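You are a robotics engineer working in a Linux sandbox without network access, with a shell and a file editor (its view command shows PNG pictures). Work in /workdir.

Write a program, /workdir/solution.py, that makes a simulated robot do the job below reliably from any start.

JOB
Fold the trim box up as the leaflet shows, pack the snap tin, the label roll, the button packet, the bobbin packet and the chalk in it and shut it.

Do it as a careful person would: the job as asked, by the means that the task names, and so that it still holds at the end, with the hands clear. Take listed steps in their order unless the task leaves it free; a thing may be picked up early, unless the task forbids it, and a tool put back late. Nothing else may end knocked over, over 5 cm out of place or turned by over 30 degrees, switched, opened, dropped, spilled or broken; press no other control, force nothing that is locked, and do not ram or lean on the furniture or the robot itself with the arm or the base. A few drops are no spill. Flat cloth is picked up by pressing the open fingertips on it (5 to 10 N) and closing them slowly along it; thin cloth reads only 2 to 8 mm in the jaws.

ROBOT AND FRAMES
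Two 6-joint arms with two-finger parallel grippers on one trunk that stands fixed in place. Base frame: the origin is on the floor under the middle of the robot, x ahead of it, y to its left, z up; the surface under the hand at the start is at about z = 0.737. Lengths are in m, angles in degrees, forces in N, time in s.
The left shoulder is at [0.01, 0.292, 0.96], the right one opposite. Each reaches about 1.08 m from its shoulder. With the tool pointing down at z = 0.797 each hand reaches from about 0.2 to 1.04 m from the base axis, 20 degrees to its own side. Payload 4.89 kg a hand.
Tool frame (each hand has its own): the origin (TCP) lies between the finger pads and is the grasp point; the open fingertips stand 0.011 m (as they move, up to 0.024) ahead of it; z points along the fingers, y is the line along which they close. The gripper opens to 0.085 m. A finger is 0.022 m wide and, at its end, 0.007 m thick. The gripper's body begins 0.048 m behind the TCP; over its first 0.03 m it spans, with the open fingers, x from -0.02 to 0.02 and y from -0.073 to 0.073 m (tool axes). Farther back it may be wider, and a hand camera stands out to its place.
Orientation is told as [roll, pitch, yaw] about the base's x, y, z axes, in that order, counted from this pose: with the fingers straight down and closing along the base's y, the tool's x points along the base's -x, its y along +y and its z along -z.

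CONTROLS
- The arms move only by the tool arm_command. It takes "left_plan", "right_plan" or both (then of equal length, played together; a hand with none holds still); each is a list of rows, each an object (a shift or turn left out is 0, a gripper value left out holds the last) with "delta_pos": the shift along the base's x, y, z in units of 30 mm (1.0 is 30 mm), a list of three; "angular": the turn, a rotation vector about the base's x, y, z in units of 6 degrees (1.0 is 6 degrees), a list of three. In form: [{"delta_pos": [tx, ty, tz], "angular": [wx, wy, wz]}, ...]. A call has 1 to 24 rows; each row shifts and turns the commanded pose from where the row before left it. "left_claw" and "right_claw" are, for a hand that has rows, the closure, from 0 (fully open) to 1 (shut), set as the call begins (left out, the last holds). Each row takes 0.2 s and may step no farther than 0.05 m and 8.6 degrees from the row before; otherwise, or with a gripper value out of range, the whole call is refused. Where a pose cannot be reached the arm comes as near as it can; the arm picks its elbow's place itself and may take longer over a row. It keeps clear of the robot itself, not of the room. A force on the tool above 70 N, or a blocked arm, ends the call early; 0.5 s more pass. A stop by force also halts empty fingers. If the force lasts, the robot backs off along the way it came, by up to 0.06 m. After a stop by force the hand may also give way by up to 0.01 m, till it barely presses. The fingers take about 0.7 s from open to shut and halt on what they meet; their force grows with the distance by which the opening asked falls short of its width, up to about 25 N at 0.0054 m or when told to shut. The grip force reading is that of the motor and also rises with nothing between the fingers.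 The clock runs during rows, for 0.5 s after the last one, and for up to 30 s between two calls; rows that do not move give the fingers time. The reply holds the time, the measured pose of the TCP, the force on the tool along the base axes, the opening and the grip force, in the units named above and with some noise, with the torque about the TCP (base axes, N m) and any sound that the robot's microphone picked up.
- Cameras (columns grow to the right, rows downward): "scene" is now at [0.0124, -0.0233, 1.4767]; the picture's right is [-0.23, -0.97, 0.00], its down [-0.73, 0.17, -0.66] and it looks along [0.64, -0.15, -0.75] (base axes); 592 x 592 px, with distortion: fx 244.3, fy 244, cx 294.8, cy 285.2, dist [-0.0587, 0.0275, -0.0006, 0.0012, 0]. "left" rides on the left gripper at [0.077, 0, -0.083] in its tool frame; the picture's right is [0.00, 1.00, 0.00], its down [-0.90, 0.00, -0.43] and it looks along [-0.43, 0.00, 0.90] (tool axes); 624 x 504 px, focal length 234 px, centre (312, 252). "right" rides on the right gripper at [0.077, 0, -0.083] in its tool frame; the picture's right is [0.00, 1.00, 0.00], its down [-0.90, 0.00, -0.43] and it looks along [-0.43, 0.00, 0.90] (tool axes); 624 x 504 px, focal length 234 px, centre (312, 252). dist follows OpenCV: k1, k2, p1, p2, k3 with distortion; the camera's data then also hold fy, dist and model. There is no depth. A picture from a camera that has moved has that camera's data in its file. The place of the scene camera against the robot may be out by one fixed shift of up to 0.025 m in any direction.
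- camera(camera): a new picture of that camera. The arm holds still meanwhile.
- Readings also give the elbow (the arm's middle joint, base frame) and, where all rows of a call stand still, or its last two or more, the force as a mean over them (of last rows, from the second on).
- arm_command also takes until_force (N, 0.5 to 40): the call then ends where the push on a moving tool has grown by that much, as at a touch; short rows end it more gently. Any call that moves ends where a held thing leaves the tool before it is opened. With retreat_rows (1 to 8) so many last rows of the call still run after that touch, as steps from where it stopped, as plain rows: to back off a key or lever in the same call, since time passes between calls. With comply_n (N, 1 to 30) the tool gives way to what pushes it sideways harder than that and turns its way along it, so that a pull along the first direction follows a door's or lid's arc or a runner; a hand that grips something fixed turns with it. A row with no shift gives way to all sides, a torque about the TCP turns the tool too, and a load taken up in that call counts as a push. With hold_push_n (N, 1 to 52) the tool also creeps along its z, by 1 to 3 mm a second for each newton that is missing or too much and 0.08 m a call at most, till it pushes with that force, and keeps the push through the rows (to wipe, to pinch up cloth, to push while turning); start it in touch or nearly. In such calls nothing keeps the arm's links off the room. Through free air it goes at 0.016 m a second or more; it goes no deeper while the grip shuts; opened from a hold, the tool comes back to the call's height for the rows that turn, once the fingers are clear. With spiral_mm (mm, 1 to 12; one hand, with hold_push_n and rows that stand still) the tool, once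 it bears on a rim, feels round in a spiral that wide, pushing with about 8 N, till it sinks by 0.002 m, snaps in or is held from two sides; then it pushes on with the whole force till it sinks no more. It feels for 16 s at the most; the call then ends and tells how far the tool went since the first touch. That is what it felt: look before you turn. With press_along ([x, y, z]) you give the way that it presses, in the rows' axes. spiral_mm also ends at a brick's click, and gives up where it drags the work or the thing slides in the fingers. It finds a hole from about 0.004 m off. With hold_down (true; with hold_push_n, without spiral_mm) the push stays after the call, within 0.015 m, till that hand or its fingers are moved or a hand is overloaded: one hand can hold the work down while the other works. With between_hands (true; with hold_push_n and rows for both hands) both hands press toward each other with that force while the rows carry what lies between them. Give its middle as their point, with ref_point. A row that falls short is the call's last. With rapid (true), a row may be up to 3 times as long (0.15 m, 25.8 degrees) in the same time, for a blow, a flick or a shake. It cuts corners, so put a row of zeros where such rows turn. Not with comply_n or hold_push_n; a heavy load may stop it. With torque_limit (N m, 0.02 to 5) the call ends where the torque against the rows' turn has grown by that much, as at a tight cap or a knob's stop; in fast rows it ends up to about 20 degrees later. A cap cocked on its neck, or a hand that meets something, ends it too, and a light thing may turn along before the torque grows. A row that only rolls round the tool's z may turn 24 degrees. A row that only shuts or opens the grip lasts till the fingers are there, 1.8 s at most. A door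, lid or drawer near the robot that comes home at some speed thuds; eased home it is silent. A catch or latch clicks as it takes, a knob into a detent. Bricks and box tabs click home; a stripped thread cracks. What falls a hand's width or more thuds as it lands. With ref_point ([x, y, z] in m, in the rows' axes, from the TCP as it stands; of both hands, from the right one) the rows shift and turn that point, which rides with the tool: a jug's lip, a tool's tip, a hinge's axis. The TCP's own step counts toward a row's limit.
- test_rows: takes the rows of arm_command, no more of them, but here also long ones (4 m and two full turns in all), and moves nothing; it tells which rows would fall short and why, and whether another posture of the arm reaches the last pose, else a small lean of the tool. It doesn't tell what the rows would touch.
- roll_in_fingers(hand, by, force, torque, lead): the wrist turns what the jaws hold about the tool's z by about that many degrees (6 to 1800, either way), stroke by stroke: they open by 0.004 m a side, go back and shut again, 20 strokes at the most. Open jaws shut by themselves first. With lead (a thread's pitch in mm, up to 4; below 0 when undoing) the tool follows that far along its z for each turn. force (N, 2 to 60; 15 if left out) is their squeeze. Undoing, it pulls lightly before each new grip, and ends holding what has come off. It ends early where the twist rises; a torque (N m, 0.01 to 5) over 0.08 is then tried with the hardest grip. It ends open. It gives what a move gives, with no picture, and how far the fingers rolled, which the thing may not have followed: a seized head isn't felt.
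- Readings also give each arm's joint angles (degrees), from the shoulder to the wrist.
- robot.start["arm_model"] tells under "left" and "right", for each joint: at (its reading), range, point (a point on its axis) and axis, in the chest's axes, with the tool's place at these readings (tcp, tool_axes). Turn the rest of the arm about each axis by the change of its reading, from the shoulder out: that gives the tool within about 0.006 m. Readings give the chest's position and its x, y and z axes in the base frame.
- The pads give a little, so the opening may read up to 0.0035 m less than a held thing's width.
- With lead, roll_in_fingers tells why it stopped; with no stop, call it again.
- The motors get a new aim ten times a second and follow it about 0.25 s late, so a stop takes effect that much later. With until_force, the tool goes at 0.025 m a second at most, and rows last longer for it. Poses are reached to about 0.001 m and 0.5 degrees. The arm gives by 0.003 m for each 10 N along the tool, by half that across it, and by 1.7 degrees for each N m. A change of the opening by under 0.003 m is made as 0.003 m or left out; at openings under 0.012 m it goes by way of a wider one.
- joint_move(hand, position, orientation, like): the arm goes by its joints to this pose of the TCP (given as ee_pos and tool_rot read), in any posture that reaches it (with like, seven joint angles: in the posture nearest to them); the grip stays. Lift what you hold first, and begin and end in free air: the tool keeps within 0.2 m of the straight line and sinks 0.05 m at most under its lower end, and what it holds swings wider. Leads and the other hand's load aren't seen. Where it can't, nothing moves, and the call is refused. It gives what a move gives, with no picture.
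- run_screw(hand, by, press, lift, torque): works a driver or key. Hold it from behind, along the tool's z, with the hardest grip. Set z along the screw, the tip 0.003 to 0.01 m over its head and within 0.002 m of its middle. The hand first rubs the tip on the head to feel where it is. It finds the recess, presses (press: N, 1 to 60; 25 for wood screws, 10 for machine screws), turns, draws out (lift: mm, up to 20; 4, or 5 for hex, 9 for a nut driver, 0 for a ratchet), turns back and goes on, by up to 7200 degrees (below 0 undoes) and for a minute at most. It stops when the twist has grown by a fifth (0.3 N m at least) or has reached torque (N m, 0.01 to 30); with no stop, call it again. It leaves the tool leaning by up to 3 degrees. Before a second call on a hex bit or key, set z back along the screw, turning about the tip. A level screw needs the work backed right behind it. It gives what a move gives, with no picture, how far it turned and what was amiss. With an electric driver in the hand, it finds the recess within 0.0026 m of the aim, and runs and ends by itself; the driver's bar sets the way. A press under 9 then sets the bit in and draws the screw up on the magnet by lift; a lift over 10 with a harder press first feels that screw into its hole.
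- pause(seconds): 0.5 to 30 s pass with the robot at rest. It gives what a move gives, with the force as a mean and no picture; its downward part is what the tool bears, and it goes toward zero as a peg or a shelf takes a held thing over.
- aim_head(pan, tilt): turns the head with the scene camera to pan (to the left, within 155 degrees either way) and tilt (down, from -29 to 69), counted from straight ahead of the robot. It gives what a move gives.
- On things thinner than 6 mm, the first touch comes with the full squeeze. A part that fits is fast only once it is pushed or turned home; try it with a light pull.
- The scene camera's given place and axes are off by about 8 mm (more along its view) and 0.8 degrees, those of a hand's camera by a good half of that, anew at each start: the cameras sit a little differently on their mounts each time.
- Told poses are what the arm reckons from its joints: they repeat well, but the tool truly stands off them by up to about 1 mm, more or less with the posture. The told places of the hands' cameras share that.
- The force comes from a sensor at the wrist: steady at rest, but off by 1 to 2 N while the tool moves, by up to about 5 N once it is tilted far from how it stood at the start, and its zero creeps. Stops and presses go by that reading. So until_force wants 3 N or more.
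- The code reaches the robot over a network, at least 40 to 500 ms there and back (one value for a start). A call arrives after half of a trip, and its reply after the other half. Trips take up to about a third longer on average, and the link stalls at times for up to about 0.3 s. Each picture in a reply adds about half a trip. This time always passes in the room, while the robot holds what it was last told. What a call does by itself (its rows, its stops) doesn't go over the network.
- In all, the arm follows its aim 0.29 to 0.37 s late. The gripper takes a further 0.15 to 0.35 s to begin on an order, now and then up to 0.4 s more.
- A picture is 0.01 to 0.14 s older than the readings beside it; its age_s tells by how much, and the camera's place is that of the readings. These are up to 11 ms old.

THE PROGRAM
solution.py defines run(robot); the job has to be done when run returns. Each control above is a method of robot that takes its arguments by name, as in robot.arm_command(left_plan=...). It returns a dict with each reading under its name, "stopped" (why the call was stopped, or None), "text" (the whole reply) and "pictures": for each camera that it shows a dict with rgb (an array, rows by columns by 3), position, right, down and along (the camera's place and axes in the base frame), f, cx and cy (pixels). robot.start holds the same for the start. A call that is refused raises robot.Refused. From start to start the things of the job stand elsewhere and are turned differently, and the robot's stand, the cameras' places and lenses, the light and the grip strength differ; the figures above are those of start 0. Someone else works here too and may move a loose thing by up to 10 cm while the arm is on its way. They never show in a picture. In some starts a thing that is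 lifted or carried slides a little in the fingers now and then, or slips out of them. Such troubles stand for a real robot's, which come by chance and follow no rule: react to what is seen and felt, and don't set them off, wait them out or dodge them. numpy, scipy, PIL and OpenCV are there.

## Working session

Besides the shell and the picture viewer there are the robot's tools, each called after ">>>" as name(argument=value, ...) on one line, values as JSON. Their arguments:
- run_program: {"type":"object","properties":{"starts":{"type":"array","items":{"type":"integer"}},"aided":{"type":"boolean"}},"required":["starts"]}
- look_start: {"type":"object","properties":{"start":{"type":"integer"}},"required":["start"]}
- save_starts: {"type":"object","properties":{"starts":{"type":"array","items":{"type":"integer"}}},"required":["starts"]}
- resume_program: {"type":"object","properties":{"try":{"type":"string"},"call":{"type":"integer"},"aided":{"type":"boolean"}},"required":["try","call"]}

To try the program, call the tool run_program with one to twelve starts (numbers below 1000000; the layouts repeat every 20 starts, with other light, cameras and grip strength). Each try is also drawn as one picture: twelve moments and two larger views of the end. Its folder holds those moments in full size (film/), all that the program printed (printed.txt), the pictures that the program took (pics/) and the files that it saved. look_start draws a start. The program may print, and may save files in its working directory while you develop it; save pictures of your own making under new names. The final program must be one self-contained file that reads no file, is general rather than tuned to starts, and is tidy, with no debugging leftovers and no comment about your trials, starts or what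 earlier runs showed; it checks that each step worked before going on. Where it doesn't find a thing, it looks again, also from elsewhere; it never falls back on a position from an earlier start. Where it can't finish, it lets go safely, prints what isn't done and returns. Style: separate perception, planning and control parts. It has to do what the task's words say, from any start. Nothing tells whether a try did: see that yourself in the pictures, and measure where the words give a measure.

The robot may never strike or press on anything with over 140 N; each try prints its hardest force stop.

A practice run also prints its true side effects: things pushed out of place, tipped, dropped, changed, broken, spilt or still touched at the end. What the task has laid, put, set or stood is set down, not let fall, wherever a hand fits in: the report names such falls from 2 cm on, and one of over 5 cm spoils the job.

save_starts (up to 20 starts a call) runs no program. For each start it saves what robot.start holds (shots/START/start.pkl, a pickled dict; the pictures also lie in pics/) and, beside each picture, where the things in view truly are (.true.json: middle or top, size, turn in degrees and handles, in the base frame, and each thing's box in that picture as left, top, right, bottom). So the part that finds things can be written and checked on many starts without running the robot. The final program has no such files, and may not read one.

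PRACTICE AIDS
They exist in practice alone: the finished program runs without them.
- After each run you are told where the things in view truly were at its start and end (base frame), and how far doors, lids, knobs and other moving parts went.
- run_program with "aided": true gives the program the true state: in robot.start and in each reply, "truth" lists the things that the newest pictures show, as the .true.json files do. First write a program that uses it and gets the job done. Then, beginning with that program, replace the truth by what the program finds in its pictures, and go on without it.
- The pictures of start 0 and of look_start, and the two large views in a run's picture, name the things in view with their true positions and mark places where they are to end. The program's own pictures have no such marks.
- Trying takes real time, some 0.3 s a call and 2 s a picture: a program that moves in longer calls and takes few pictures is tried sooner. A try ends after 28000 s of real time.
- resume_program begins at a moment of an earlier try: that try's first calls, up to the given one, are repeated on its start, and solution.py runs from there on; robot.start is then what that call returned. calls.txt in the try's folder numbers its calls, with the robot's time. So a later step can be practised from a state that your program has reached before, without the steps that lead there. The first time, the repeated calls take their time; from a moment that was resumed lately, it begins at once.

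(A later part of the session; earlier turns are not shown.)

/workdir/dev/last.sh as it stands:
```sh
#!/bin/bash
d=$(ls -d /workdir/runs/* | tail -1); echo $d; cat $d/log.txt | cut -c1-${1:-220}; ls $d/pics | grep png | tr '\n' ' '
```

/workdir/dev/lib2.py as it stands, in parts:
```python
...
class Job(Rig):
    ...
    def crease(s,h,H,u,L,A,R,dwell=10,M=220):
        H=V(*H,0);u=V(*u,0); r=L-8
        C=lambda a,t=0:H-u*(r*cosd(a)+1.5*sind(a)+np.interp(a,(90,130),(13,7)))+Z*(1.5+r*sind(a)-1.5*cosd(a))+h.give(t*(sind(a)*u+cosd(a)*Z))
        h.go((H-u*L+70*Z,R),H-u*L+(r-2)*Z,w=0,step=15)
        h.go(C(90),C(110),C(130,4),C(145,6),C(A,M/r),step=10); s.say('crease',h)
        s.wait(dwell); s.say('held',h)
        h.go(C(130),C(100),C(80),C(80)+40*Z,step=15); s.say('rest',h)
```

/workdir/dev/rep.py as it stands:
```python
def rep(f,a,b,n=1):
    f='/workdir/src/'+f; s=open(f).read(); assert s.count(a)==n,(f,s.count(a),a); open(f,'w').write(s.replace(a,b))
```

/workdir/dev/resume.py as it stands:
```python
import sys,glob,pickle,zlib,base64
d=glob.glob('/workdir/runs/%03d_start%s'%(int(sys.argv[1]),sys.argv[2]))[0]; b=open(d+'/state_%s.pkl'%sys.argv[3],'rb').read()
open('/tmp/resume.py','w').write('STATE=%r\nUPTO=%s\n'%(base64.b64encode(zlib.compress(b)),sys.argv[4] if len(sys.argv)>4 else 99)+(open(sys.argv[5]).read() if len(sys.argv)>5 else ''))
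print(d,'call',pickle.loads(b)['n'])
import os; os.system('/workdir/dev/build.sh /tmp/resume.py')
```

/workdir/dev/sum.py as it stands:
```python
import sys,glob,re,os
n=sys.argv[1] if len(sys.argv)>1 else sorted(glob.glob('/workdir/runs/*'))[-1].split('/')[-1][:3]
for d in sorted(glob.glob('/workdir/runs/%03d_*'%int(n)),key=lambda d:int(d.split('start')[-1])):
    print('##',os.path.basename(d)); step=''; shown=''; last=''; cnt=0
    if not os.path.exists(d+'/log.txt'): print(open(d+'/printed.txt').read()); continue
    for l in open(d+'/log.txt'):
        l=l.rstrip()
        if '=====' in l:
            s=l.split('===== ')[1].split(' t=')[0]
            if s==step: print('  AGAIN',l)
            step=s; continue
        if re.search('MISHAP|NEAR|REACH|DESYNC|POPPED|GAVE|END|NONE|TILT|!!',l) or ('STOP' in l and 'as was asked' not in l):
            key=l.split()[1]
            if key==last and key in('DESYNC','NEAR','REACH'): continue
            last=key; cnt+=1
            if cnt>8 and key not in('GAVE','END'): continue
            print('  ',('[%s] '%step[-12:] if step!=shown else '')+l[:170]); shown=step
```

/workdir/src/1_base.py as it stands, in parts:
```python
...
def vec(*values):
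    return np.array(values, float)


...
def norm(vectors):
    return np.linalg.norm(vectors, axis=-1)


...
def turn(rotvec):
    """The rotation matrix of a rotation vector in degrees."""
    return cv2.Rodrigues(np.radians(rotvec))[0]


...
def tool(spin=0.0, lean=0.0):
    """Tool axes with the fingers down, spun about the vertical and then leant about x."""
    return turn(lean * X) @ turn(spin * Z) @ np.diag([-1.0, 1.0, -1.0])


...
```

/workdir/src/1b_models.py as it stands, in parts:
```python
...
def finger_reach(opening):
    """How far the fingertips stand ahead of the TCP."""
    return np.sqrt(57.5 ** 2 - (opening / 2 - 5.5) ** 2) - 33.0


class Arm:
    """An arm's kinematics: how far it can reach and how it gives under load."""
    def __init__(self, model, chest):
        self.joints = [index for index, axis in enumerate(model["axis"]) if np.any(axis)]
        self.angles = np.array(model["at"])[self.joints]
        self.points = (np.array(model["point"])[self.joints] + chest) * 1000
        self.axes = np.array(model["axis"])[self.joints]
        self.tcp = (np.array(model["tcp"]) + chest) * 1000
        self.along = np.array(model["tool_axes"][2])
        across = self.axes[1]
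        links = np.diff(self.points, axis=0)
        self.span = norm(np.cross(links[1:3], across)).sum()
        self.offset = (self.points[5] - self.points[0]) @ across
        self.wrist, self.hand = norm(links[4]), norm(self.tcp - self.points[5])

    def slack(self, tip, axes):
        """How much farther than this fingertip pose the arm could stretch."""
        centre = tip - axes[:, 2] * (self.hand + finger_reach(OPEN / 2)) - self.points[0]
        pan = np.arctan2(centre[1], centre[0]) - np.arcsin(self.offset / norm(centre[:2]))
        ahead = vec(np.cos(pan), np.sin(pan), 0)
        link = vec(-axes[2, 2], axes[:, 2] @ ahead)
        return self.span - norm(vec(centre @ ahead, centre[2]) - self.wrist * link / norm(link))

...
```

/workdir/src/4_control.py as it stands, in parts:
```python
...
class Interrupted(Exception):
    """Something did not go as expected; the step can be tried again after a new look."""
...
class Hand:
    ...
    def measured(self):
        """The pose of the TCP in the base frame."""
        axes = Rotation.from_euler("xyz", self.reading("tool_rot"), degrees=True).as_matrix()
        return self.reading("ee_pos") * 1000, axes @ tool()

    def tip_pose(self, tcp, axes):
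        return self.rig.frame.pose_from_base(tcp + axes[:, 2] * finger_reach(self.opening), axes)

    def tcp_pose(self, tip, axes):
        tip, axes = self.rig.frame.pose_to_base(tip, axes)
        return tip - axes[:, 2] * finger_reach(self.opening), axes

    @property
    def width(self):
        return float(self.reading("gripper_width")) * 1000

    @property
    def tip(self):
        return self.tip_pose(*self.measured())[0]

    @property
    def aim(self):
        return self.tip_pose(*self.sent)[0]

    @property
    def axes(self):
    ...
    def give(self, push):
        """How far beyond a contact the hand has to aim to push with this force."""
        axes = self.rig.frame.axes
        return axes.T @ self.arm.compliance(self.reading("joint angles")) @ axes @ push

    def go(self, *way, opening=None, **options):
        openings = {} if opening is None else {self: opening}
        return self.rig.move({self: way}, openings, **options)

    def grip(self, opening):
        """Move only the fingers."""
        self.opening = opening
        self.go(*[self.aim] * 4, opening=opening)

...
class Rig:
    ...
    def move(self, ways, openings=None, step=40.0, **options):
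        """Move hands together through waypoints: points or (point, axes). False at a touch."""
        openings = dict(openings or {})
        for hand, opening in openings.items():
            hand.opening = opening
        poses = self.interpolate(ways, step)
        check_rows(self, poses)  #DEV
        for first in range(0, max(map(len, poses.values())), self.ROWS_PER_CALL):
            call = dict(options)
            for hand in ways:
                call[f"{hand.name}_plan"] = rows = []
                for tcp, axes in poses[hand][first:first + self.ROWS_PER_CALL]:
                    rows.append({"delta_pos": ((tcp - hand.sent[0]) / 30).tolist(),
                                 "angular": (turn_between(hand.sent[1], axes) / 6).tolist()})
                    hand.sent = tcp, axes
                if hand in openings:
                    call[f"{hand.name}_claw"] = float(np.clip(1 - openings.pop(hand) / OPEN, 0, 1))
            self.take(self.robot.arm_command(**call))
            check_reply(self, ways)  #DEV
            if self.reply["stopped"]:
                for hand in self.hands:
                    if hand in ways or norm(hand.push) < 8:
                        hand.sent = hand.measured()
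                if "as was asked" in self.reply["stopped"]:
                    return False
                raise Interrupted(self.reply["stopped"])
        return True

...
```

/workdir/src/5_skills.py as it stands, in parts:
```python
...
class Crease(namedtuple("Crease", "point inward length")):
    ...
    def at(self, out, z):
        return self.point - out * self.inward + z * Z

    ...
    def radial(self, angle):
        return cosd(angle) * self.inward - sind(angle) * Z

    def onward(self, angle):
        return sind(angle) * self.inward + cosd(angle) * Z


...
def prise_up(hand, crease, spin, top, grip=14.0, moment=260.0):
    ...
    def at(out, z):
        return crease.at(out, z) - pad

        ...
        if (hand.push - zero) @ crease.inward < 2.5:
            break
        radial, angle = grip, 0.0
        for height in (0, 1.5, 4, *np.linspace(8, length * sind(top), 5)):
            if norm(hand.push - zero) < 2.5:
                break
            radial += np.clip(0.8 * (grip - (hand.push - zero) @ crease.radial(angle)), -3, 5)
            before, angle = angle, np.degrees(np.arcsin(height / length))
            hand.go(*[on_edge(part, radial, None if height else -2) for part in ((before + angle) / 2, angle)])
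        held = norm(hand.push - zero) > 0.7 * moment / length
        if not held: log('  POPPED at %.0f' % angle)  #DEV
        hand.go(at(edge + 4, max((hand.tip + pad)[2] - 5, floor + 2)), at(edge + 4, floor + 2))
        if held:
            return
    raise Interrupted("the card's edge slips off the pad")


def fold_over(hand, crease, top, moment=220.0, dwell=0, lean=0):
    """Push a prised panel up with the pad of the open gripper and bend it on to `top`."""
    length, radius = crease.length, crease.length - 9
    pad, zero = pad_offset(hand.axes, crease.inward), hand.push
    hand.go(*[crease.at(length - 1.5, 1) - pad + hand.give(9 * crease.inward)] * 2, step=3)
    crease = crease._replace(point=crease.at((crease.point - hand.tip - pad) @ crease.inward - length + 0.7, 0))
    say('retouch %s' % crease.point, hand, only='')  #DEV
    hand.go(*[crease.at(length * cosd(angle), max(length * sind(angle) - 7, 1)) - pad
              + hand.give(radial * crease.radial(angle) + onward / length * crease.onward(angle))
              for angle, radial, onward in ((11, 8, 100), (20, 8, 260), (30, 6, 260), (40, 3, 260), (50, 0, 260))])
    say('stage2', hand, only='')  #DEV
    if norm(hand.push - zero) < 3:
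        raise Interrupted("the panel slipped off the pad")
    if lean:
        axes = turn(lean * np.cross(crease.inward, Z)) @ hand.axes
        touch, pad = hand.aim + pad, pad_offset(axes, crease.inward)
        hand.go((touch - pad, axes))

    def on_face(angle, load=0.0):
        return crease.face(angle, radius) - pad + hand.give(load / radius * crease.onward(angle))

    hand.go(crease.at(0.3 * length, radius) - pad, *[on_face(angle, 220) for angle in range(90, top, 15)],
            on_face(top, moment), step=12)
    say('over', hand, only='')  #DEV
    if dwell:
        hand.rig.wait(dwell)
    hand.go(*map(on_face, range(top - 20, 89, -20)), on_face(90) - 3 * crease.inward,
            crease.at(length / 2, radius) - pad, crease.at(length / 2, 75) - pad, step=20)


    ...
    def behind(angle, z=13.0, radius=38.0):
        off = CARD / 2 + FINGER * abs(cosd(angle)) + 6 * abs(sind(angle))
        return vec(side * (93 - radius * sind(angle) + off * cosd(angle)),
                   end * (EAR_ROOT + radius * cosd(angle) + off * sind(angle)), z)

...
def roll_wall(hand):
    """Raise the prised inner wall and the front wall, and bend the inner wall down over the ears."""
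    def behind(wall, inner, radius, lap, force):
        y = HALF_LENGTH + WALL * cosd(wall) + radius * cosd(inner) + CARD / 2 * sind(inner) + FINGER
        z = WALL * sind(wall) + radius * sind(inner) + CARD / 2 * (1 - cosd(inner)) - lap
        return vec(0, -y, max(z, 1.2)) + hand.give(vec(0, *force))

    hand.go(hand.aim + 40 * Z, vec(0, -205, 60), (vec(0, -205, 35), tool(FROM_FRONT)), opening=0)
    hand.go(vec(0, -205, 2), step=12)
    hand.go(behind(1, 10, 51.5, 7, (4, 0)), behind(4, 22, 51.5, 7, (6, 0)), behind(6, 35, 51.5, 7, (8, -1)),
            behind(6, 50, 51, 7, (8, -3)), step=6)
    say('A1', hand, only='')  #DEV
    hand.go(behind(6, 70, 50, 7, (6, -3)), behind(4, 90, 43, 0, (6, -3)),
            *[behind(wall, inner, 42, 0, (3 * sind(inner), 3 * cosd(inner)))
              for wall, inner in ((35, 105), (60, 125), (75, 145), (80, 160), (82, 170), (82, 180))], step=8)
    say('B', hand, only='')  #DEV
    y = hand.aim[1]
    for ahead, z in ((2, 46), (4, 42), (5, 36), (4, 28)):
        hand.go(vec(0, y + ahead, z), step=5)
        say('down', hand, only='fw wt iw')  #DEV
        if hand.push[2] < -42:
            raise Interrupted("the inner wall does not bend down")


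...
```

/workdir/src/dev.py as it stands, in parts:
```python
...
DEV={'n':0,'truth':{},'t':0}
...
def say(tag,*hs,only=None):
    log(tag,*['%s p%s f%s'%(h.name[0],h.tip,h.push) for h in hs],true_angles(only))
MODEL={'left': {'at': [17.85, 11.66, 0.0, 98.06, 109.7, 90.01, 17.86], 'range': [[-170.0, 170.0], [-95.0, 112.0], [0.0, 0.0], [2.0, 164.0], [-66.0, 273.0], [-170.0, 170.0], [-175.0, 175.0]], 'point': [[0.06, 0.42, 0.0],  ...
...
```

```bash
cd /workdir && dev/last.sh 700
```

```text
/workdir/runs/045_start4
3 {'stopped': None, 'text': 'every row is in reach', 'every row is in reach': ''}
4 {'stopped': None, 'text': 'left hand would fall short: row 2 (row 2: joint 3 at its end (1 is at the shoulder); short by 0.023 m and 0.0 degrees; no clear posture reaches the last pose from here; it does with the tool turned by [0.0, -30.0, 0.0] degrees about the base axes)', 'left hand would fall short': 'row 2 (row 2: joint 3 at its end (1 is at the shoulder); short by 0.023 m and 0.0 degrees; no clear posture reaches the last pose from here; it does with the tool turned by [0.0, -30.0, 0.0] degrees about the base axes)'}
14 300 750 [ 0.  0. -1.] x 980.078125 slack 38 left hand would fall short: row 2 (row 2: joint 3 at its end (1 is at the shoulder); short by 0.004 m and 0.0 degrees; no clear posture reaches the la
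23 300 860 [ 0.  0. -1.] x 967.7734375 slack 51 left hand would fall short: row 2 (row 2: joint 3 at its end (1 is at the shoulder); short by 0.004 m and 0.0 degrees; no clear posture reaches the la
32 300 1000 [ 0.  0. -1.] x 928.125 slack 67 left hand would fall short: row 2 (row 2: joint 3 at its end (1 is at the shoulder); short by 0.005 m and 0.0 degrees; no clear posture reaches the la
41 0 750 [ 0.  0. -1.] x 888.4765625 slack 37 left hand would fall short: row 2 (row 2: joint 3 at its end (1 is at the shoulder); short by 0.004 m and 0.0 degrees; no clear posture reaches the la
50 0 850 [ 0.  0. -1.] x 876.171875 slack 49 left hand would fall short: row 2 (row 2: joint 3 at its end (1 is at the shoulder); short by 0.004 m and 0.0 degrees; no clear posture reaches the la
59 450 750 [ 0.4  0.  -0.9] x 1082.6171875 slack -15 left hand would fall short: row 2 (row 2: joint 3 at its end (1 is at the shoulder); short by 0.004 m and 0.0 degrees; no clear posture reaches the la
68 450 850 [ 0.4  0.  -0.9] x 1078.515625 slack -1 left hand would fall short: row 2 (row 2: joint 3 at its end (1 is at the shoulder); short by 0.003 m and 0.0 degrees; no clear posture reaches the la
77 450 750 [ 0.6  0.  -0.8] x 1115.4296875 slack -41 left hand would fall short: row 2 (row 2: joint 3 at its end (1 is at the shoulder); short by 0.003 m and 0.0 degrees; no clear posture reaches the la
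86 100 750 [ 0.  -0.5 -0.9] x 969.140625 slack 22 left hand would fall short: row 2 (row 2: joint 3 at its end (1 is at the shoulder); short by 0.004 m and 0.0 degrees; no clear posture reaches the la
95 100 950 [ 0.   0.6 -0.8] x 821.484375 slack 84 left hand would fall short: row 2 (row 2: joint 3 at its end (1 is at the shoulder); short by 0.004 m and 0.0 degrees; no clear posture reaches the la
97 time_s: 19.3
left_ee_pos: [0.9002, 0.2998, 0.8614]
left_tool_rot: [0.0, -0.1, -0.1]
left_wrist_force: [0.0, -0.3, 0.5]
left_wrist_torque: [0.06, 0.02, -0.02]
left_gripper_width: 0.0852
left_gripper_force: 0.0
left_joint angles: [-0.9, 56.9, 0.0, 46.2, 103.3, 90.0, -1.0]
left_elbow: [0.4161, 0.4189, 1.1922]
right_ee_pos: [0.4996, -0.4202, 0.9607]
right_tool_rot: [0.0, -0.1, 0.0]
right_wrist_force: [0.5, 0.6, -0.6]
right_wrist_torque: [-0.1, 0.06, 0.0]
right_gripper_width: 0.0852
right_gripper_force: 0.0
right_joint angles: [-17.8, -3.9, 0.0, 121.5, 117.6, 90.0, -17.7]
right_elbow: [0.034, -0.4042, 1.3841]
left joints allow a turn about the tool's z of: [170.0, -170.0]
chest position: [-0.0001, 0.0, 0.96]
chest axes: [[1.0, 0.0, 0.0], [0.0, 1.0, 0.0], [0.0, 0.0, 1.0]]
head pan, tilt: [-0.1, 47.9] [900.2 299.8 850.5]ls: cannot access '/workdir/runs/045_start4/pics': No such file or directory
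```

```bash
cd /workdir && cat > /tmp/p.py <<'E'
exec(open('/workdir/dev/rep.py').read())
rep('1b_models.py','norm(links[4]), norm(self.tcp - self.points[5])','norm(np.cross(links[4], self.along)), (self.tcp - self.points[4]) @ self.along')
E
python3 /tmp/p.py; cat > /tmp/a.py <<'E'
exec(open('/workdir/dev/off.py').read())
a=Arm(MODEL['left'],[0,0,.96]); print(a.span,a.wrist,a.hand,a.offset)
for x,(y,z,axes) in zip((980,967.8,928,888.5,876,1082.6,1078.5,1115.4,969,821.5),((300,750,tool()),(300,860,tool()),(300,1000,tool()),(0,750,tool(90)),(0,850,tool(-90)),(450,750,tool()@turn(-24*Y)),(450,850,tool()@turn(-24*Y)),(450,750,tool()@turn(-36*Y)),(100,750,tool(0,-30)),(100,950,tool(0,37)))):
    print(round(a.slack(vec(x,y,z)+axes[:,2]*(finger_reach(42.5)-11),axes),1),end=' ')
E
python3 /tmp/a.py; echo; for s in 7 13 4 1; do echo == $s; grep -E ' (A1|B|down|in|press) |heard' runs/044_start$s/log.txt | head -18 | cut -c1-150; done; grep -hE 'retouch|stage2' runs/044_start{1,7}/log.txt
```

```text
816.8646712179 100.0316819673627 242.06535000000002 -133.91082
-2.3 -3.4 -3.2 -3.4 -3.6 -2.1 -1.8 -1.4 -2.9 -3.5 
== 7
23    STOP stopped in row 10 (left hand): the force on the tool changed by as much as was asked; the commanded pose now l [-1.3 -0.2 -1.4]
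26    STOP stopped in row 10 (right hand): the force on the tool changed by as much as was asked; the commanded pose now  [-0.8 -0.5 -1.3]
38   set down [ 0.4  0.4 -2.6] [0.  0.9 0.3] 41.5
104 ===== fold in the front ears t=179
142 A1 l p[   0.9 -179.3   37.2] f[ 1.   8.6 -3.6] 
143 B l p[  1.5 -62.   53.5] f[ 2.5  1.2 -9.1] 
144 down l p[  2.  -59.9  49.7] f[ 0.9  1.2 -8.6]  iw=99 wt=21 fw=88
145 down l p[  2.6 -57.8  45.6] f[-0.3  0.3 -7.9]  iw=107 wt=21 fw=88
146 down l p[  2.9 -55.4  40.7] f[ -0.2  -2.  -10.7]  iw=114 wt=21 fw=89
147 down l p[  3.3 -55.2  36. ] f[ -0.7  -6.4 -16.3]  iw=116 wt=26 fw=89
149 in l p[  2.4 -54.3  12.3] f[-1.8 -6.  -0.3] r p[ 0.8 46.   7.6] f[ -0.8   7.1 -43.9]  iw=124 wt=37 fw=90
150 in l p[  2.4 -58.5  12.1] f[-0.3 -8.3  1.2] r p[ 0.8 46.   7.7] f[  0.5  12.2 -44.1]  iw=125 wt=41 fw=90
151 in l p[  2.3 -62.1  13.3] f[-0.7 -7.3  1.9] r p[ 0.8 46.   7.7] f[  0.5  12.  -44.1]  iw=124 wt=47 fw=90
152 in l p[  2.3 -64.4  13.7] f[-0.2 -9.5  2.5] r p[ 0.8 46.   7.7] f[  0.5  12.  -44. ]  iw=124 wt=51 fw=91
153 in l p[  2.5 -66.6  14.4] f[  0.7 -11.    5.4] r p[ 0.9 46.   7.7] f[  0.7  11.9 -44.2]  iw=123 wt=56 fw=91
154 in l p[  2.5 -67.   14.5] f[  0.1 -13.9   6.5] r p[ 0.9 46.1  7.6] f[  1.3  10.1 -44.5]  iw=122 wt=57 fw=91
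155 in l p[  2.5 -67.   14.5] f[  0.7 -16.7   4.8] r p[ 0.9 46.   7.7] f[  1.3  10.5 -44.4]  iw=122 wt=58 fw=91
156 in l p[  2.6 -67.4  14.4] f[  2.7 -23.6  -3.1] r p[ 1.  45.9  7.7] f[ -0.7  15.5 -43.2]  iw=121 wt=58 fw=91
== 13
23    STOP stopped in row 11 (left hand): the force on the tool changed by as much as was asked; the commanded pose now l [-0.  -0.3 -1. ]
26    STOP stopped in row 11 (right hand): the force on the tool changed by as much as was asked; the commanded pose now  [ 0.1  0.1 -1.3]
38   set down [ 0.6  0.2 -2.1] [-0.2  0.1  0.6] 48.0
104 ===== fold in the front ears t=185
142 A1 l p[   0.8 -178.5   36.2] f[ 1.4  7.4 -2.9] 
143 B l p[  1.3 -61.7  53.7] f[ -0.1   0.3 -10.3] 
144 down l p[  1.5 -59.5  50. ] f[  1.8  -0.5 -10.1]  iw=97 wt=21 fw=90
145 down l p[  1.7 -56.4  46.6] f[-0.4 -1.1 -9.9]  iw=104 wt=21 fw=90
146 down l p[  1.7 -54.6  42. ] f[ -0.1  -2.9 -12.8]  iw=109 wt=22 fw=89
147 down l p[  2.  -53.9  37.4] f[  0.4  -6.8 -17.5]  iw=112 wt=26 fw=89
149 in l p[  1.7 -54.4  12.2] f[-0.5 -5.8  0.7] r p[ 0.1 46.   8.2] f[  1.3   4.  -44.2]  iw=120 wt=41 fw=90
150 in l p[  1.5 -58.4  12.1] f[-1.  -7.6  2. ] r p[ 0.1 46.1  8.3] f[  0.6   9.3 -44.1]  iw=124 wt=43 fw=90
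151 in l p[  1.2 -61.6  12.4] f[-1.  -7.6  2.3] r p[ 0.1 46.1  8.2] f[  2.6  11.7 -44.5]  iw=124 wt=48 fw=90
152 in l p[  1.3 -64.5  13. ] f[ 0.1 -9.9  4.1] r p[ 0.1 46.1  8.2] f[  2.5  11.6 -44.4]  iw=124 wt=53 fw=91
153 in l p[  0.8 -66.3  13.6] f[ -0.7 -13.3   5.7] r p[ 0.1 46.1  8.2] f[  2.4  11.5 -44.4]  iw=122 wt=57 fw=91
154 in l p[  0.8 -66.4  13.6] f[ -3.  -17.6   6.5] r p[ 0.2 46.1  8.3] f[  0.6  10.  -44.2]  iw=122 wt=58 fw=91
155 in l p[  0.6 -66.5  13.6] f[ -0.2 -19.6   4.6] r p[ 0.1 45.9  8.3] f[  0.6  10.3 -43.8]  iw=122 wt=58 fw=91
156 in l p[  1.  -66.7  13.7] f[  0.6 -26.5  -0.6] r p[ 0.2 45.8  8.3] f[  1.5  14.9 -43.8]  iw=121 wt=58 fw=91
== 4
23    STOP stopped in row 9 (right hand): the force on the tool changed by as much as was asked; the commanded pose now l [-0.4 -0.1 -1.1]
26    STOP stopped in row 9 (left hand): the force on the tool changed by as much as was asked; the commanded pose now li [-0.6  0.2 -1.5]
93 ===== fold in the front ears t=153
131 A1 r p[   0.2 -178.8   36.4] f[ 0.6  8.7 -3.1] 
132 B r p[  0.2 -61.4  52.3] f[ 1.5  1.1 -9.4] 
133 down r p[  0.2 -59.9  48.7] f[ 1.7 -0.  -8.2]  iw=19 wt=88 fw=87
134 down r p[  0.3 -58.   45.2] f[ 1.3  0.4 -9.9]  iw=18 wt=97 fw=89
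135 down r p[  1.4 -55.7  41.2] f[ -0.8  -0.4 -12.7]  iw=28 wt=98 fw=89
136 down r p[  0.7 -56.3  30.4] f[-0.6 -3.8 -6.1]  wt=98 iw=53 fw=89
138 in r p[  0.6 -52.5  11.2] f[  0.3 -13.5   0.8] l p[-1.5 46.2  7.1] f[  0.9   5.  -42.9]  iw=62 wt=97 fw=89
139 in r p[  0.4 -53.2  12. ] f[ -0.7 -21.8   1.7] l p[-1.4 46.1  7.1] f[  2.7  13.  -43.8]  iw=63 wt=96 fw=89
140 in r p[  0.4 -57.8  12.8] f[ -0.3 -17.9   2.7] l p[-1.3 45.9  7.1] f[  2.4  13.4 -43.7]  iw=84 wt=82 fw=89
141 in r p[  0.4 -61.5  13.2] f[ -1.6 -18.4   4.7] l p[-1.4 45.9  7.1] f[  2.3  13.3 -44.1]  iw=97 wt=74 fw=89
142 in r p[  0.2 -66.2  13.7] f[ -0.5 -14.2   4.8] l p[-1.4 45.8  7.1] f[  2.3  13.4 -43.6]  iw=108 wt=70 fw=90
143 in r p[  0.3 -67.5  13.8] f[ -0.5 -15.5   5. ] l p[-1.4 45.8  7.1] f[  2.7  10.4 -44. ]  iw=109 wt=71 fw=90
144 in r p[  0.2 -67.7  13.9] f[ -0.8 -19.    4. ] l p[-1.4 45.7  7.1] f[  2.8  10.5 -43.8]  iw=109 wt=71 fw=90
145 in r p[  0.3 -67.8  13.8] f[  3.5 -23.1  -1.8] l p[-1.3 45.7  7.1] f[  1.5  15.9 -43.3]  iw=108 wt=72 fw=90
152    heard click, click
== 1
23    STOP stopped in row 8 (right hand): the force on the tool changed by as much as was asked; the commanded pose now l [-1.1 -0.5 -1. ]
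26    STOP stopped in row 8 (left hand): the force on the tool changed by as much as was asked; the commanded pose now li [ 0.4  0.2 -1.6]
38   set down [ 0.6  0.5 -1.9] [0.3 0.3 0.4] 48.099999999999994
104 ===== fold in the front ears t=193
142 A1 r p[  -0.5 -179.3   36.6] f[ 1.6  7.7 -3.1] 
143 B r p[ -0.3 -61.4  52.2] f[ 1.8 -0.3 -7.9] 
144 down r p[ -0.6 -60.   49.5] f[ 2.3  0.9 -8.5]  iw=22 wt=84 fw=82
145 down r p[ -0.2 -58.1  46.8] f[  3.7   2.5 -11.8]  iw=22 wt=90 fw=84
146 down r p[  0.5 -56.7  44.4] f[  4.    1.1 -17.5]  iw=31 wt=88 fw=84
147 down r p[  0.2 -56.1  31.4] f[-0.8 -4.4 -8.2]  wt=98 iw=51 fw=88
149 in r p[  0.1 -53.   12.1] f[  0.7 -10.3   0.9] l p[ 0.3 46.4  7.4] f[  1.8   4.7 -42.4]  iw=62 wt=97 fw=89
150 in r p[ -0.2 -53.3  12.6] f[  0.1 -19.4   1.9] l p[ 0.3 46.3  7.5] f[  3.8   8.7 -42.9]  iw=63 wt=96 fw=89
151 in r p[ -0.2 -55.   14. ] f[ -1.2 -22.2   2.3] l p[ 0.3 46.1  7.5] f[  3.6   9.5 -42.9]  iw=67 wt=93 fw=89
152 in r p[  0.1 -60.1  15.2] f[ -0.4 -20.    1.7] l p[ 0.3 45.9  7.5] f[  3.6  10.3 -42.7]  iw=87 wt=80 fw=89
153 in r p[  0.  -63.6  15.4] f[ -1.2 -20.2   3.3] l p[ 0.3 45.7  7.5] f[  3.5  10.7 -43. ]  iw=101 wt=72 fw=89
154 in r p[ -0.  -66.3  15.4] f[ -0.4 -16.9   2.9] l p[ 0.3 45.6  7.5] f[  1.1   9.7 -42.2]  iw=107 wt=70 fw=90
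155 in r p[  0.1 -67.9  15.6] f[  0.1 -16.5   1.2] l p[ 0.3 45.5  7.5] f[  0.8  10.2 -42.1]  iw=109 wt=71 fw=90
156 in r p[  0.1 -68.   15.5] f[  1.1 -20.9  -5.6] l p[ 0.3 45.5  7.5] f[  2.7  14.1 -42.4]  iw=108 wt=72 fw=90
74 retouch [-86.7 -30.    0. ] r p[-91.6 -30.3   4.7] f[ 0.9  0.4 -0.4] 
75 stage2 r p[-74.7 -29.5  34.3] f[ 6.4  1.1 -1.1] 
94 retouch [ 87.8 -30.    0. ] r p[ 92.7 -29.4   2.8] f[-0.8  0.2 -0.1] 
95 stage2 r p[ 76.  -29.3  32.9] f[-4.1 -0.7  2.3] 
210 retouch [-84.9 245.    0. ] l p[-81.3 245.6   4.5] f[ 7.  -0.4 -0.7] 
211 stage2 l p[-67.9 245.4  27.9] f[ 6.9 -0.5  0.6] 
233 retouch [ 84.6 245.    0. ] l p[ 80.9 244.9   3.5] f[-2.   0.3  0.3] 
234 stage2 l p[ 66.8 245.   26.7] f[-2.9  0.3  3.7] 
264 retouch [  0.  297.4   0. ] l p[  0.6 293.6   2.9] f[ 1.9 -5.7 -0.1] 
265 stage2 l p[  0.7 281.   26.2] f[ 1.4 -3.5  2.6] 
74 retouch [-86.8 -30.    0. ] l p[-91.7 -29.5   4.3] f[1.7 0.2 0.8] 
75 stage2 l p[-74.2 -29.3  33.8] f[ 4.1 -0.3  2.3] 
94 retouch [ 87.9 -30.    0. ] l p[ 92.8 -30.    2.9] f[-0.9 -0.6 -1.1] 
95 stage2 l p[ 76.4 -30.5  33.3] f[-4.4 -1.4  1.4] 
```

```bash
cd /workdir
cat > /tmp/p.py <<'E'
exec(open('/workdir/dev/rep.py').read())
rep('4_control.py','''        """Move only the fingers."""
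        self.opening = opening
''','''        """Open or shut the fingers, keeping their tips level with where they are."""
''')
rep('4_control.py','''    @property
    def tip(self):''','''    @property
    def holding(self):
        return self.width > self.opening + 2

    @property
    def tip(self):''')
rep('4_control.py','''            if self.reply["stopped"]:
                for hand in self.hands:
                    if hand in ways or norm(hand.push) < 8:
                        hand.sent = hand.measured()
                if "as was asked" in self.reply["stopped"]:
                    return False
                raise Interrupted(self.reply["stopped"])
''','''            astray = any(norm(hand.tip - hand.aim) > 10 + 0.6 * norm(hand.push) for hand in ways)
            stopped = self.reply["stopped"] or astray and "an arm fell short of its aim"
            if stopped:
                for hand in self.hands:
                    if hand in ways or norm(hand.push) < 8:
                        hand.sent = hand.measured()
                if "as was asked" in stopped:
                    return False
                raise Interrupted(stopped)
''')
rep('5_skills.py','crease.at(length - 1.5, 1) - pad + hand.give(9 * crease.inward)','crease.at(length - 3.5, 1) - pad + hand.give(7 * crease.inward)')
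rep('5_skills.py','''for part in ((before + angle) / 2, angle)])
''','''for part in ((before + angle) / 2, angle)])
            if spin == 0 and length > 50: say('  lift %.0f rad %.0f on %.0f' % (angle, (hand.push - zero) @ crease.radial(angle), (hand.push - zero) @ crease.onward(angle)), only='fw wt iw')  #DEV
''')
rep('5_skills.py','''    hand.go(behind(1, 10, 51.5, 7, (4, 0)), behind(4, 22, 51.5, 7, (6, 0)), behind(6, 35, 51.5, 7, (8, -1)),
            behind(6, 50, 51, 7, (8, -3)), step=6)
    say('A1', hand, only='')  #DEV
''','''    say('A0', hand, only='fw wt iw')  #DEV
    for pose in ((1, 10, 51.5, 7, (4, 0)), (4, 22, 51.5, 7, (6, 0)), (6, 35, 51.5, 7, (8, -1)), (6, 50, 51, 7, (8, -3))):
        hand.go(behind(*pose), step=6)
        say('A1', hand, only='fw wt iw')  #DEV
''')
rep('5_skills.py',"say('B', hand, only='')","say('B', hand, only='fw wt iw')")
E
python3 /tmp/p.py; python3 dev/resume.py 44 7 3 4
```

```text
1842 solution.py
/workdir/runs/044_start7 call 123
```

>>> resume_program(try="runs/044_start7", call=123, aided=true)

```text
start 7: the program ran to its end; ended at 321 s after 65 calls; force stops 0; side effects: none; picture: runs/046_start7/film.png
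truly, at the start (base frame, m): trim box middle [0.639, 0.173, 0.737], turned -155.0 degrees; snap tin middle [0.958, -0.143, 0.745], turned -52.0 degrees; trim box inside top [0.64, 0.171, 0.738], turned -155.0 degrees; label roll middle [0.519, 0.434, 0.745], turned -126.0 degrees; button packet middle [0.873, -0.2, 0.745], turned 67.0 degrees; bobbin packet middle [0.735, -0.333, 0.746], turned -171.0 degrees; chalk middle [0.658, 0.47, 0.744], turned 10.0 degrees; trim box right lid wing middle [0.634, -0.071, 0.737], turned to 0.0 degrees (shut 90.0, open 0.0); trim box inner wall middle [0.57, 0.323, 0.737], turned to 0.0 degrees (shut 90.0, open 0.0); trim box wall top middle [0.582, 0.298, 0.737], turned to -0.0 degrees (shut 90.0, open 0.0); trim box front wall middle [0.593, 0.273, 0.737], turned to -0.0 degrees (shut 90.0, open 0.0); trim box right front ear middle [0.487, 0.227, 0.737], turned to -0.0 degrees (shut 90.0, open 0.0); trim box lid flap middle [0.771, -0.116, 0.737], turned to 0.0 degrees (shut 90.0, open 0.0); trim box right back ear middle [0.58, 0.024, 0.737], turned to 0.0 degrees (shut 90.0, open 0.0); trim box lid middle [0.729, -0.024, 0.737], turned to 0.0 degrees (shut 90.0, open 0.0); trim box left front ear middle [0.697, 0.323, 0.737], turned to -0.0 degrees (shut 90.0, open 0.0)
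truly, at the end (base frame, m): trim box middle [0.657, 0.098, 0.737], turned -175.0 degrees; snap tin middle [0.958, -0.143, 0.745], turned -52.0 degrees; trim box inside top [0.657, 0.097, 0.738], turned -175.0 degrees; label roll middle [0.519, 0.434, 0.745], turned -126.0 degrees; button packet middle [0.895, -0.265, 0.745], turned 67.0 degrees; bobbin packet middle [0.735, -0.333, 0.746], turned -171.0 degrees; chalk middle [0.658, 0.47, 0.744], turned 10.0 degrees
truly, parts that move: trim box right lid wing turns from 90 (shut) to 0 (open) degrees: 0 at the start, 0 to 0 on the way, 0 at the end; trim box inner wall turns from 90 (shut) to 0 (open) degrees: 0 at the start, 0 to 124.4 on the way, 72.7 at the end; trim box wall top turns from 90 (shut) to 0 (open) degrees: -0 at the start, -0.1 to 58.2 on the way, 30.6 at the end; trim box front wall turns from 90 (shut) to 0 (open) degrees: -0 at the start, -0 to 90.7 on the way, 52 at the end; trim box right front ear turns from 90 (shut) to 0 (open) degrees: -0 at the start, -57.6 to 150.9 on the way, 85.7 at the end; trim box lid flap turns from 90 (shut) to 0 (open) degrees: 0 at the start, 0 to 0.1 on the way, 0 at the end; trim box right back ear turns from 90 (shut) to 0 (open) degrees: 0 at the start, -57.6 to 0.1 on the way, -30.7 at the end; trim box lid turns from 90 (shut) to 0 (open) degrees: 0 at the start, -0.1 to 0 on the way, -0 at the end
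roll the front wall over and lock it: the box is not where it was
Stopped: the box was lost from view. Not done: roll the front wall over and lock it.
```

```bash
cd /workdir && dev/last.sh 140 | head -32; cat dev/e12.py | cut -c1-220
```

```text
/workdir/runs/046_start7
123   box 657 99 -175.2 err[-0.5 -0.4  0.2  0.1]  ns=88/88 nfe=78/79 nbe=-30/? fs=88/88 ffe=78/79 fbe=-30/?
123 ===== roll the front wall over and lock it t=216
125 hold r p[-0.2 44.9  7.6] f[  1.2  -1.5 -44.7] 
127   fit 140 0.00
127   box 656 99 -175.3 err[-1.  -0.2  0.2 -0. ]  nbe=-30/-31 fbe=-30/-31
130   edge 0.3 floor -0.5 [-0.2 12.6 -2.6]
131   lift 0 rad 12 on -2 
132   lift 2 rad 14 on 1  wt=1 iw=1
133   lift 4 rad 10 on 2  wt=1 iw=1 fw=1
134   lift 9 rad 12 on 1  wt=4 iw=3 fw=1
135   lift 16 rad 13 on 3  wt=8 iw=7 fw=1
136   lift 24 rad 13 on 4  iw=11 wt=11 fw=2
137   lift 33 rad 12 on 5  iw=16 wt=17
138   lift 42 rad 12 on 4  iw=26 wt=18
141 A0 l p[   1.2 -205.1    1.8] f[-0.3  0.7 -0.7]  iw=8 wt=4
142 A1 l p[   1.  -196.4    2. ] f[ 0.1  3.6 -0.6]  iw=8 wt=4
143 A1 l p[   0.9 -193.1   15.4] f[ 0.6  5.  -0.5]  iw=13 wt=8 fw=3
144 A1 l p[   1.  -187.7   27.4] f[ 1.2  7.4 -1.5]  iw=19 wt=13 fw=6
145 A1 l p[   1.2 -178.8   36.9] f[-1.   7.9 -2.4]  iw=27 wt=20 fw=6
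146 B l p[  1.4 -61.7  53.2] f[ 1.5  1.  -9.6]  iw=86 wt=22 fw=87
147 down l p[  1.7 -59.2  50. ] f[ 0.9  1.3 -9.1]  iw=96 wt=22 fw=89
148 down l p[  2.2 -57.3  45.4] f[-0.5 -0.2 -6.9]  iw=107 wt=21 fw=89
149 down l p[  2.7 -55.9  41.2] f[ -0.2  -2.7 -11.2]  iw=112 wt=22 fw=89
150 down l p[  3.1 -55.   36.3] f[  0.3  -6.2 -17.4]  iw=114 wt=27 fw=89
152 in l p[  2.2 -54.8  12.5] f[-2.2 -5.7 -0.3] r p[ 0.7 46.   7.6] f[ -0.8   7.1 -44.1]  iw=123 wt=38 fw=90
153 in l p[  2.1 -57.7  12. ] f[-0.1 -7.  -0.1] r p[ 0.7 46.1  7.6] f[  0.5  12.3 -44.2]  iw=124 wt=41 fw=90
154 in l p[  1.9 -61.6  13. ] f[ 0.5 -7.1  2.7] r p[ 0.7 46.1  7.6] f[  0.4  12.4 -44.1]  iw=124 wt=46 fw=90
155 in l p[  1.9 -64.1  13.9] f[ 0.3 -8.7  2.8] r p[ 0.7 46.1  7.6] f[  0.3  12.2 -44.3]  iw=124 wt=50 fw=91
156 in l p[  2.  -66.4  14.8] f[ -0.1 -10.9   5.3] r p[ 0.7 46.1  7.6] f[  0.4  12.2 -44.5]  iw=123 wt=55 fw=91
157 in l p[  2.1 -66.9  14.9] f[ -0.6 -14.3   7.1] r p[ 0.8 46.1  7.5] f[  1.4  10.3 -44.7]  iw=122 wt=57 fw=91
158 in l p[  2.  -67.1  14.9] f[ -0.6 -17.4   5.3] r p[ 0.8 46.   7.6] f[  1.   10.5 -44.4]  iw=122 wt=58 fw=91
def run(robot):
    b=Job(robot); b.frame((625,-130),-2,749.4); b.pic('right'); b.refit(); F,K=b.F,b.K
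    RF=rz(90)@R0
    b.prise(F,(0,-134.5),(0,1),51.5,R0,N=13,top=42,clear=40,two=False)
    F.go(V(0,-205,60),(V(0,-205,30),RF),V(0,-205,2),w=0,ang=8); b.say('ready',F); b.refit()
    def C(th,ps,r,lap=0,f=(0,0)):
        return V(0,-86.5-48*cosd(th)-r*cosd(ps)-1.5*sind(ps)-11,max(1.2,1.5+48*sind(th)+r*sind(ps)-1.5*cosd(ps)-lap))+F.give((0,*f))
    F.go(C(1,10,51.5,7,(4,0)),C(4,22,51.5,7,(6,0)),C(6,35,51.5,7,(8,-1)),C(6,50,51,7,(8,-3)),step=6); b.say('A1',F)
    F.go(C(6,70,50,7,(6,-3)),C(4,90,43,0,(6,-3)),step=8); b.say('A2',F)
    for th,ps in ((35,105),(60,125),(75,145),(80,160),(82,170),(82,180)):
        F.go(C(th,ps,42,0,(3*sind(ps),3*cosd(ps))),step=8); b.say('B %d %d'%(th,ps),F)
    b.pic(F)
    y=F.aim[1]
    for dy,z in ((2,46),(4,42),(5,36),(4,28),(0,18)):
        F.go(V(0,y+dy,z),step=5); b.say('down',F)
        if F.f[2]<-45: return
    b.pic(F)
    for y in (-62,-66,-69,-72):
        F.go(V(0,y,16),step=5); b.say('in',F); log(b.last['text'][-300:] if 'click' in b.last['text'] else '')
    b.pic(F)
    F.go(V(0,-58,16)); b.say('off',F); b.pic(F)
```

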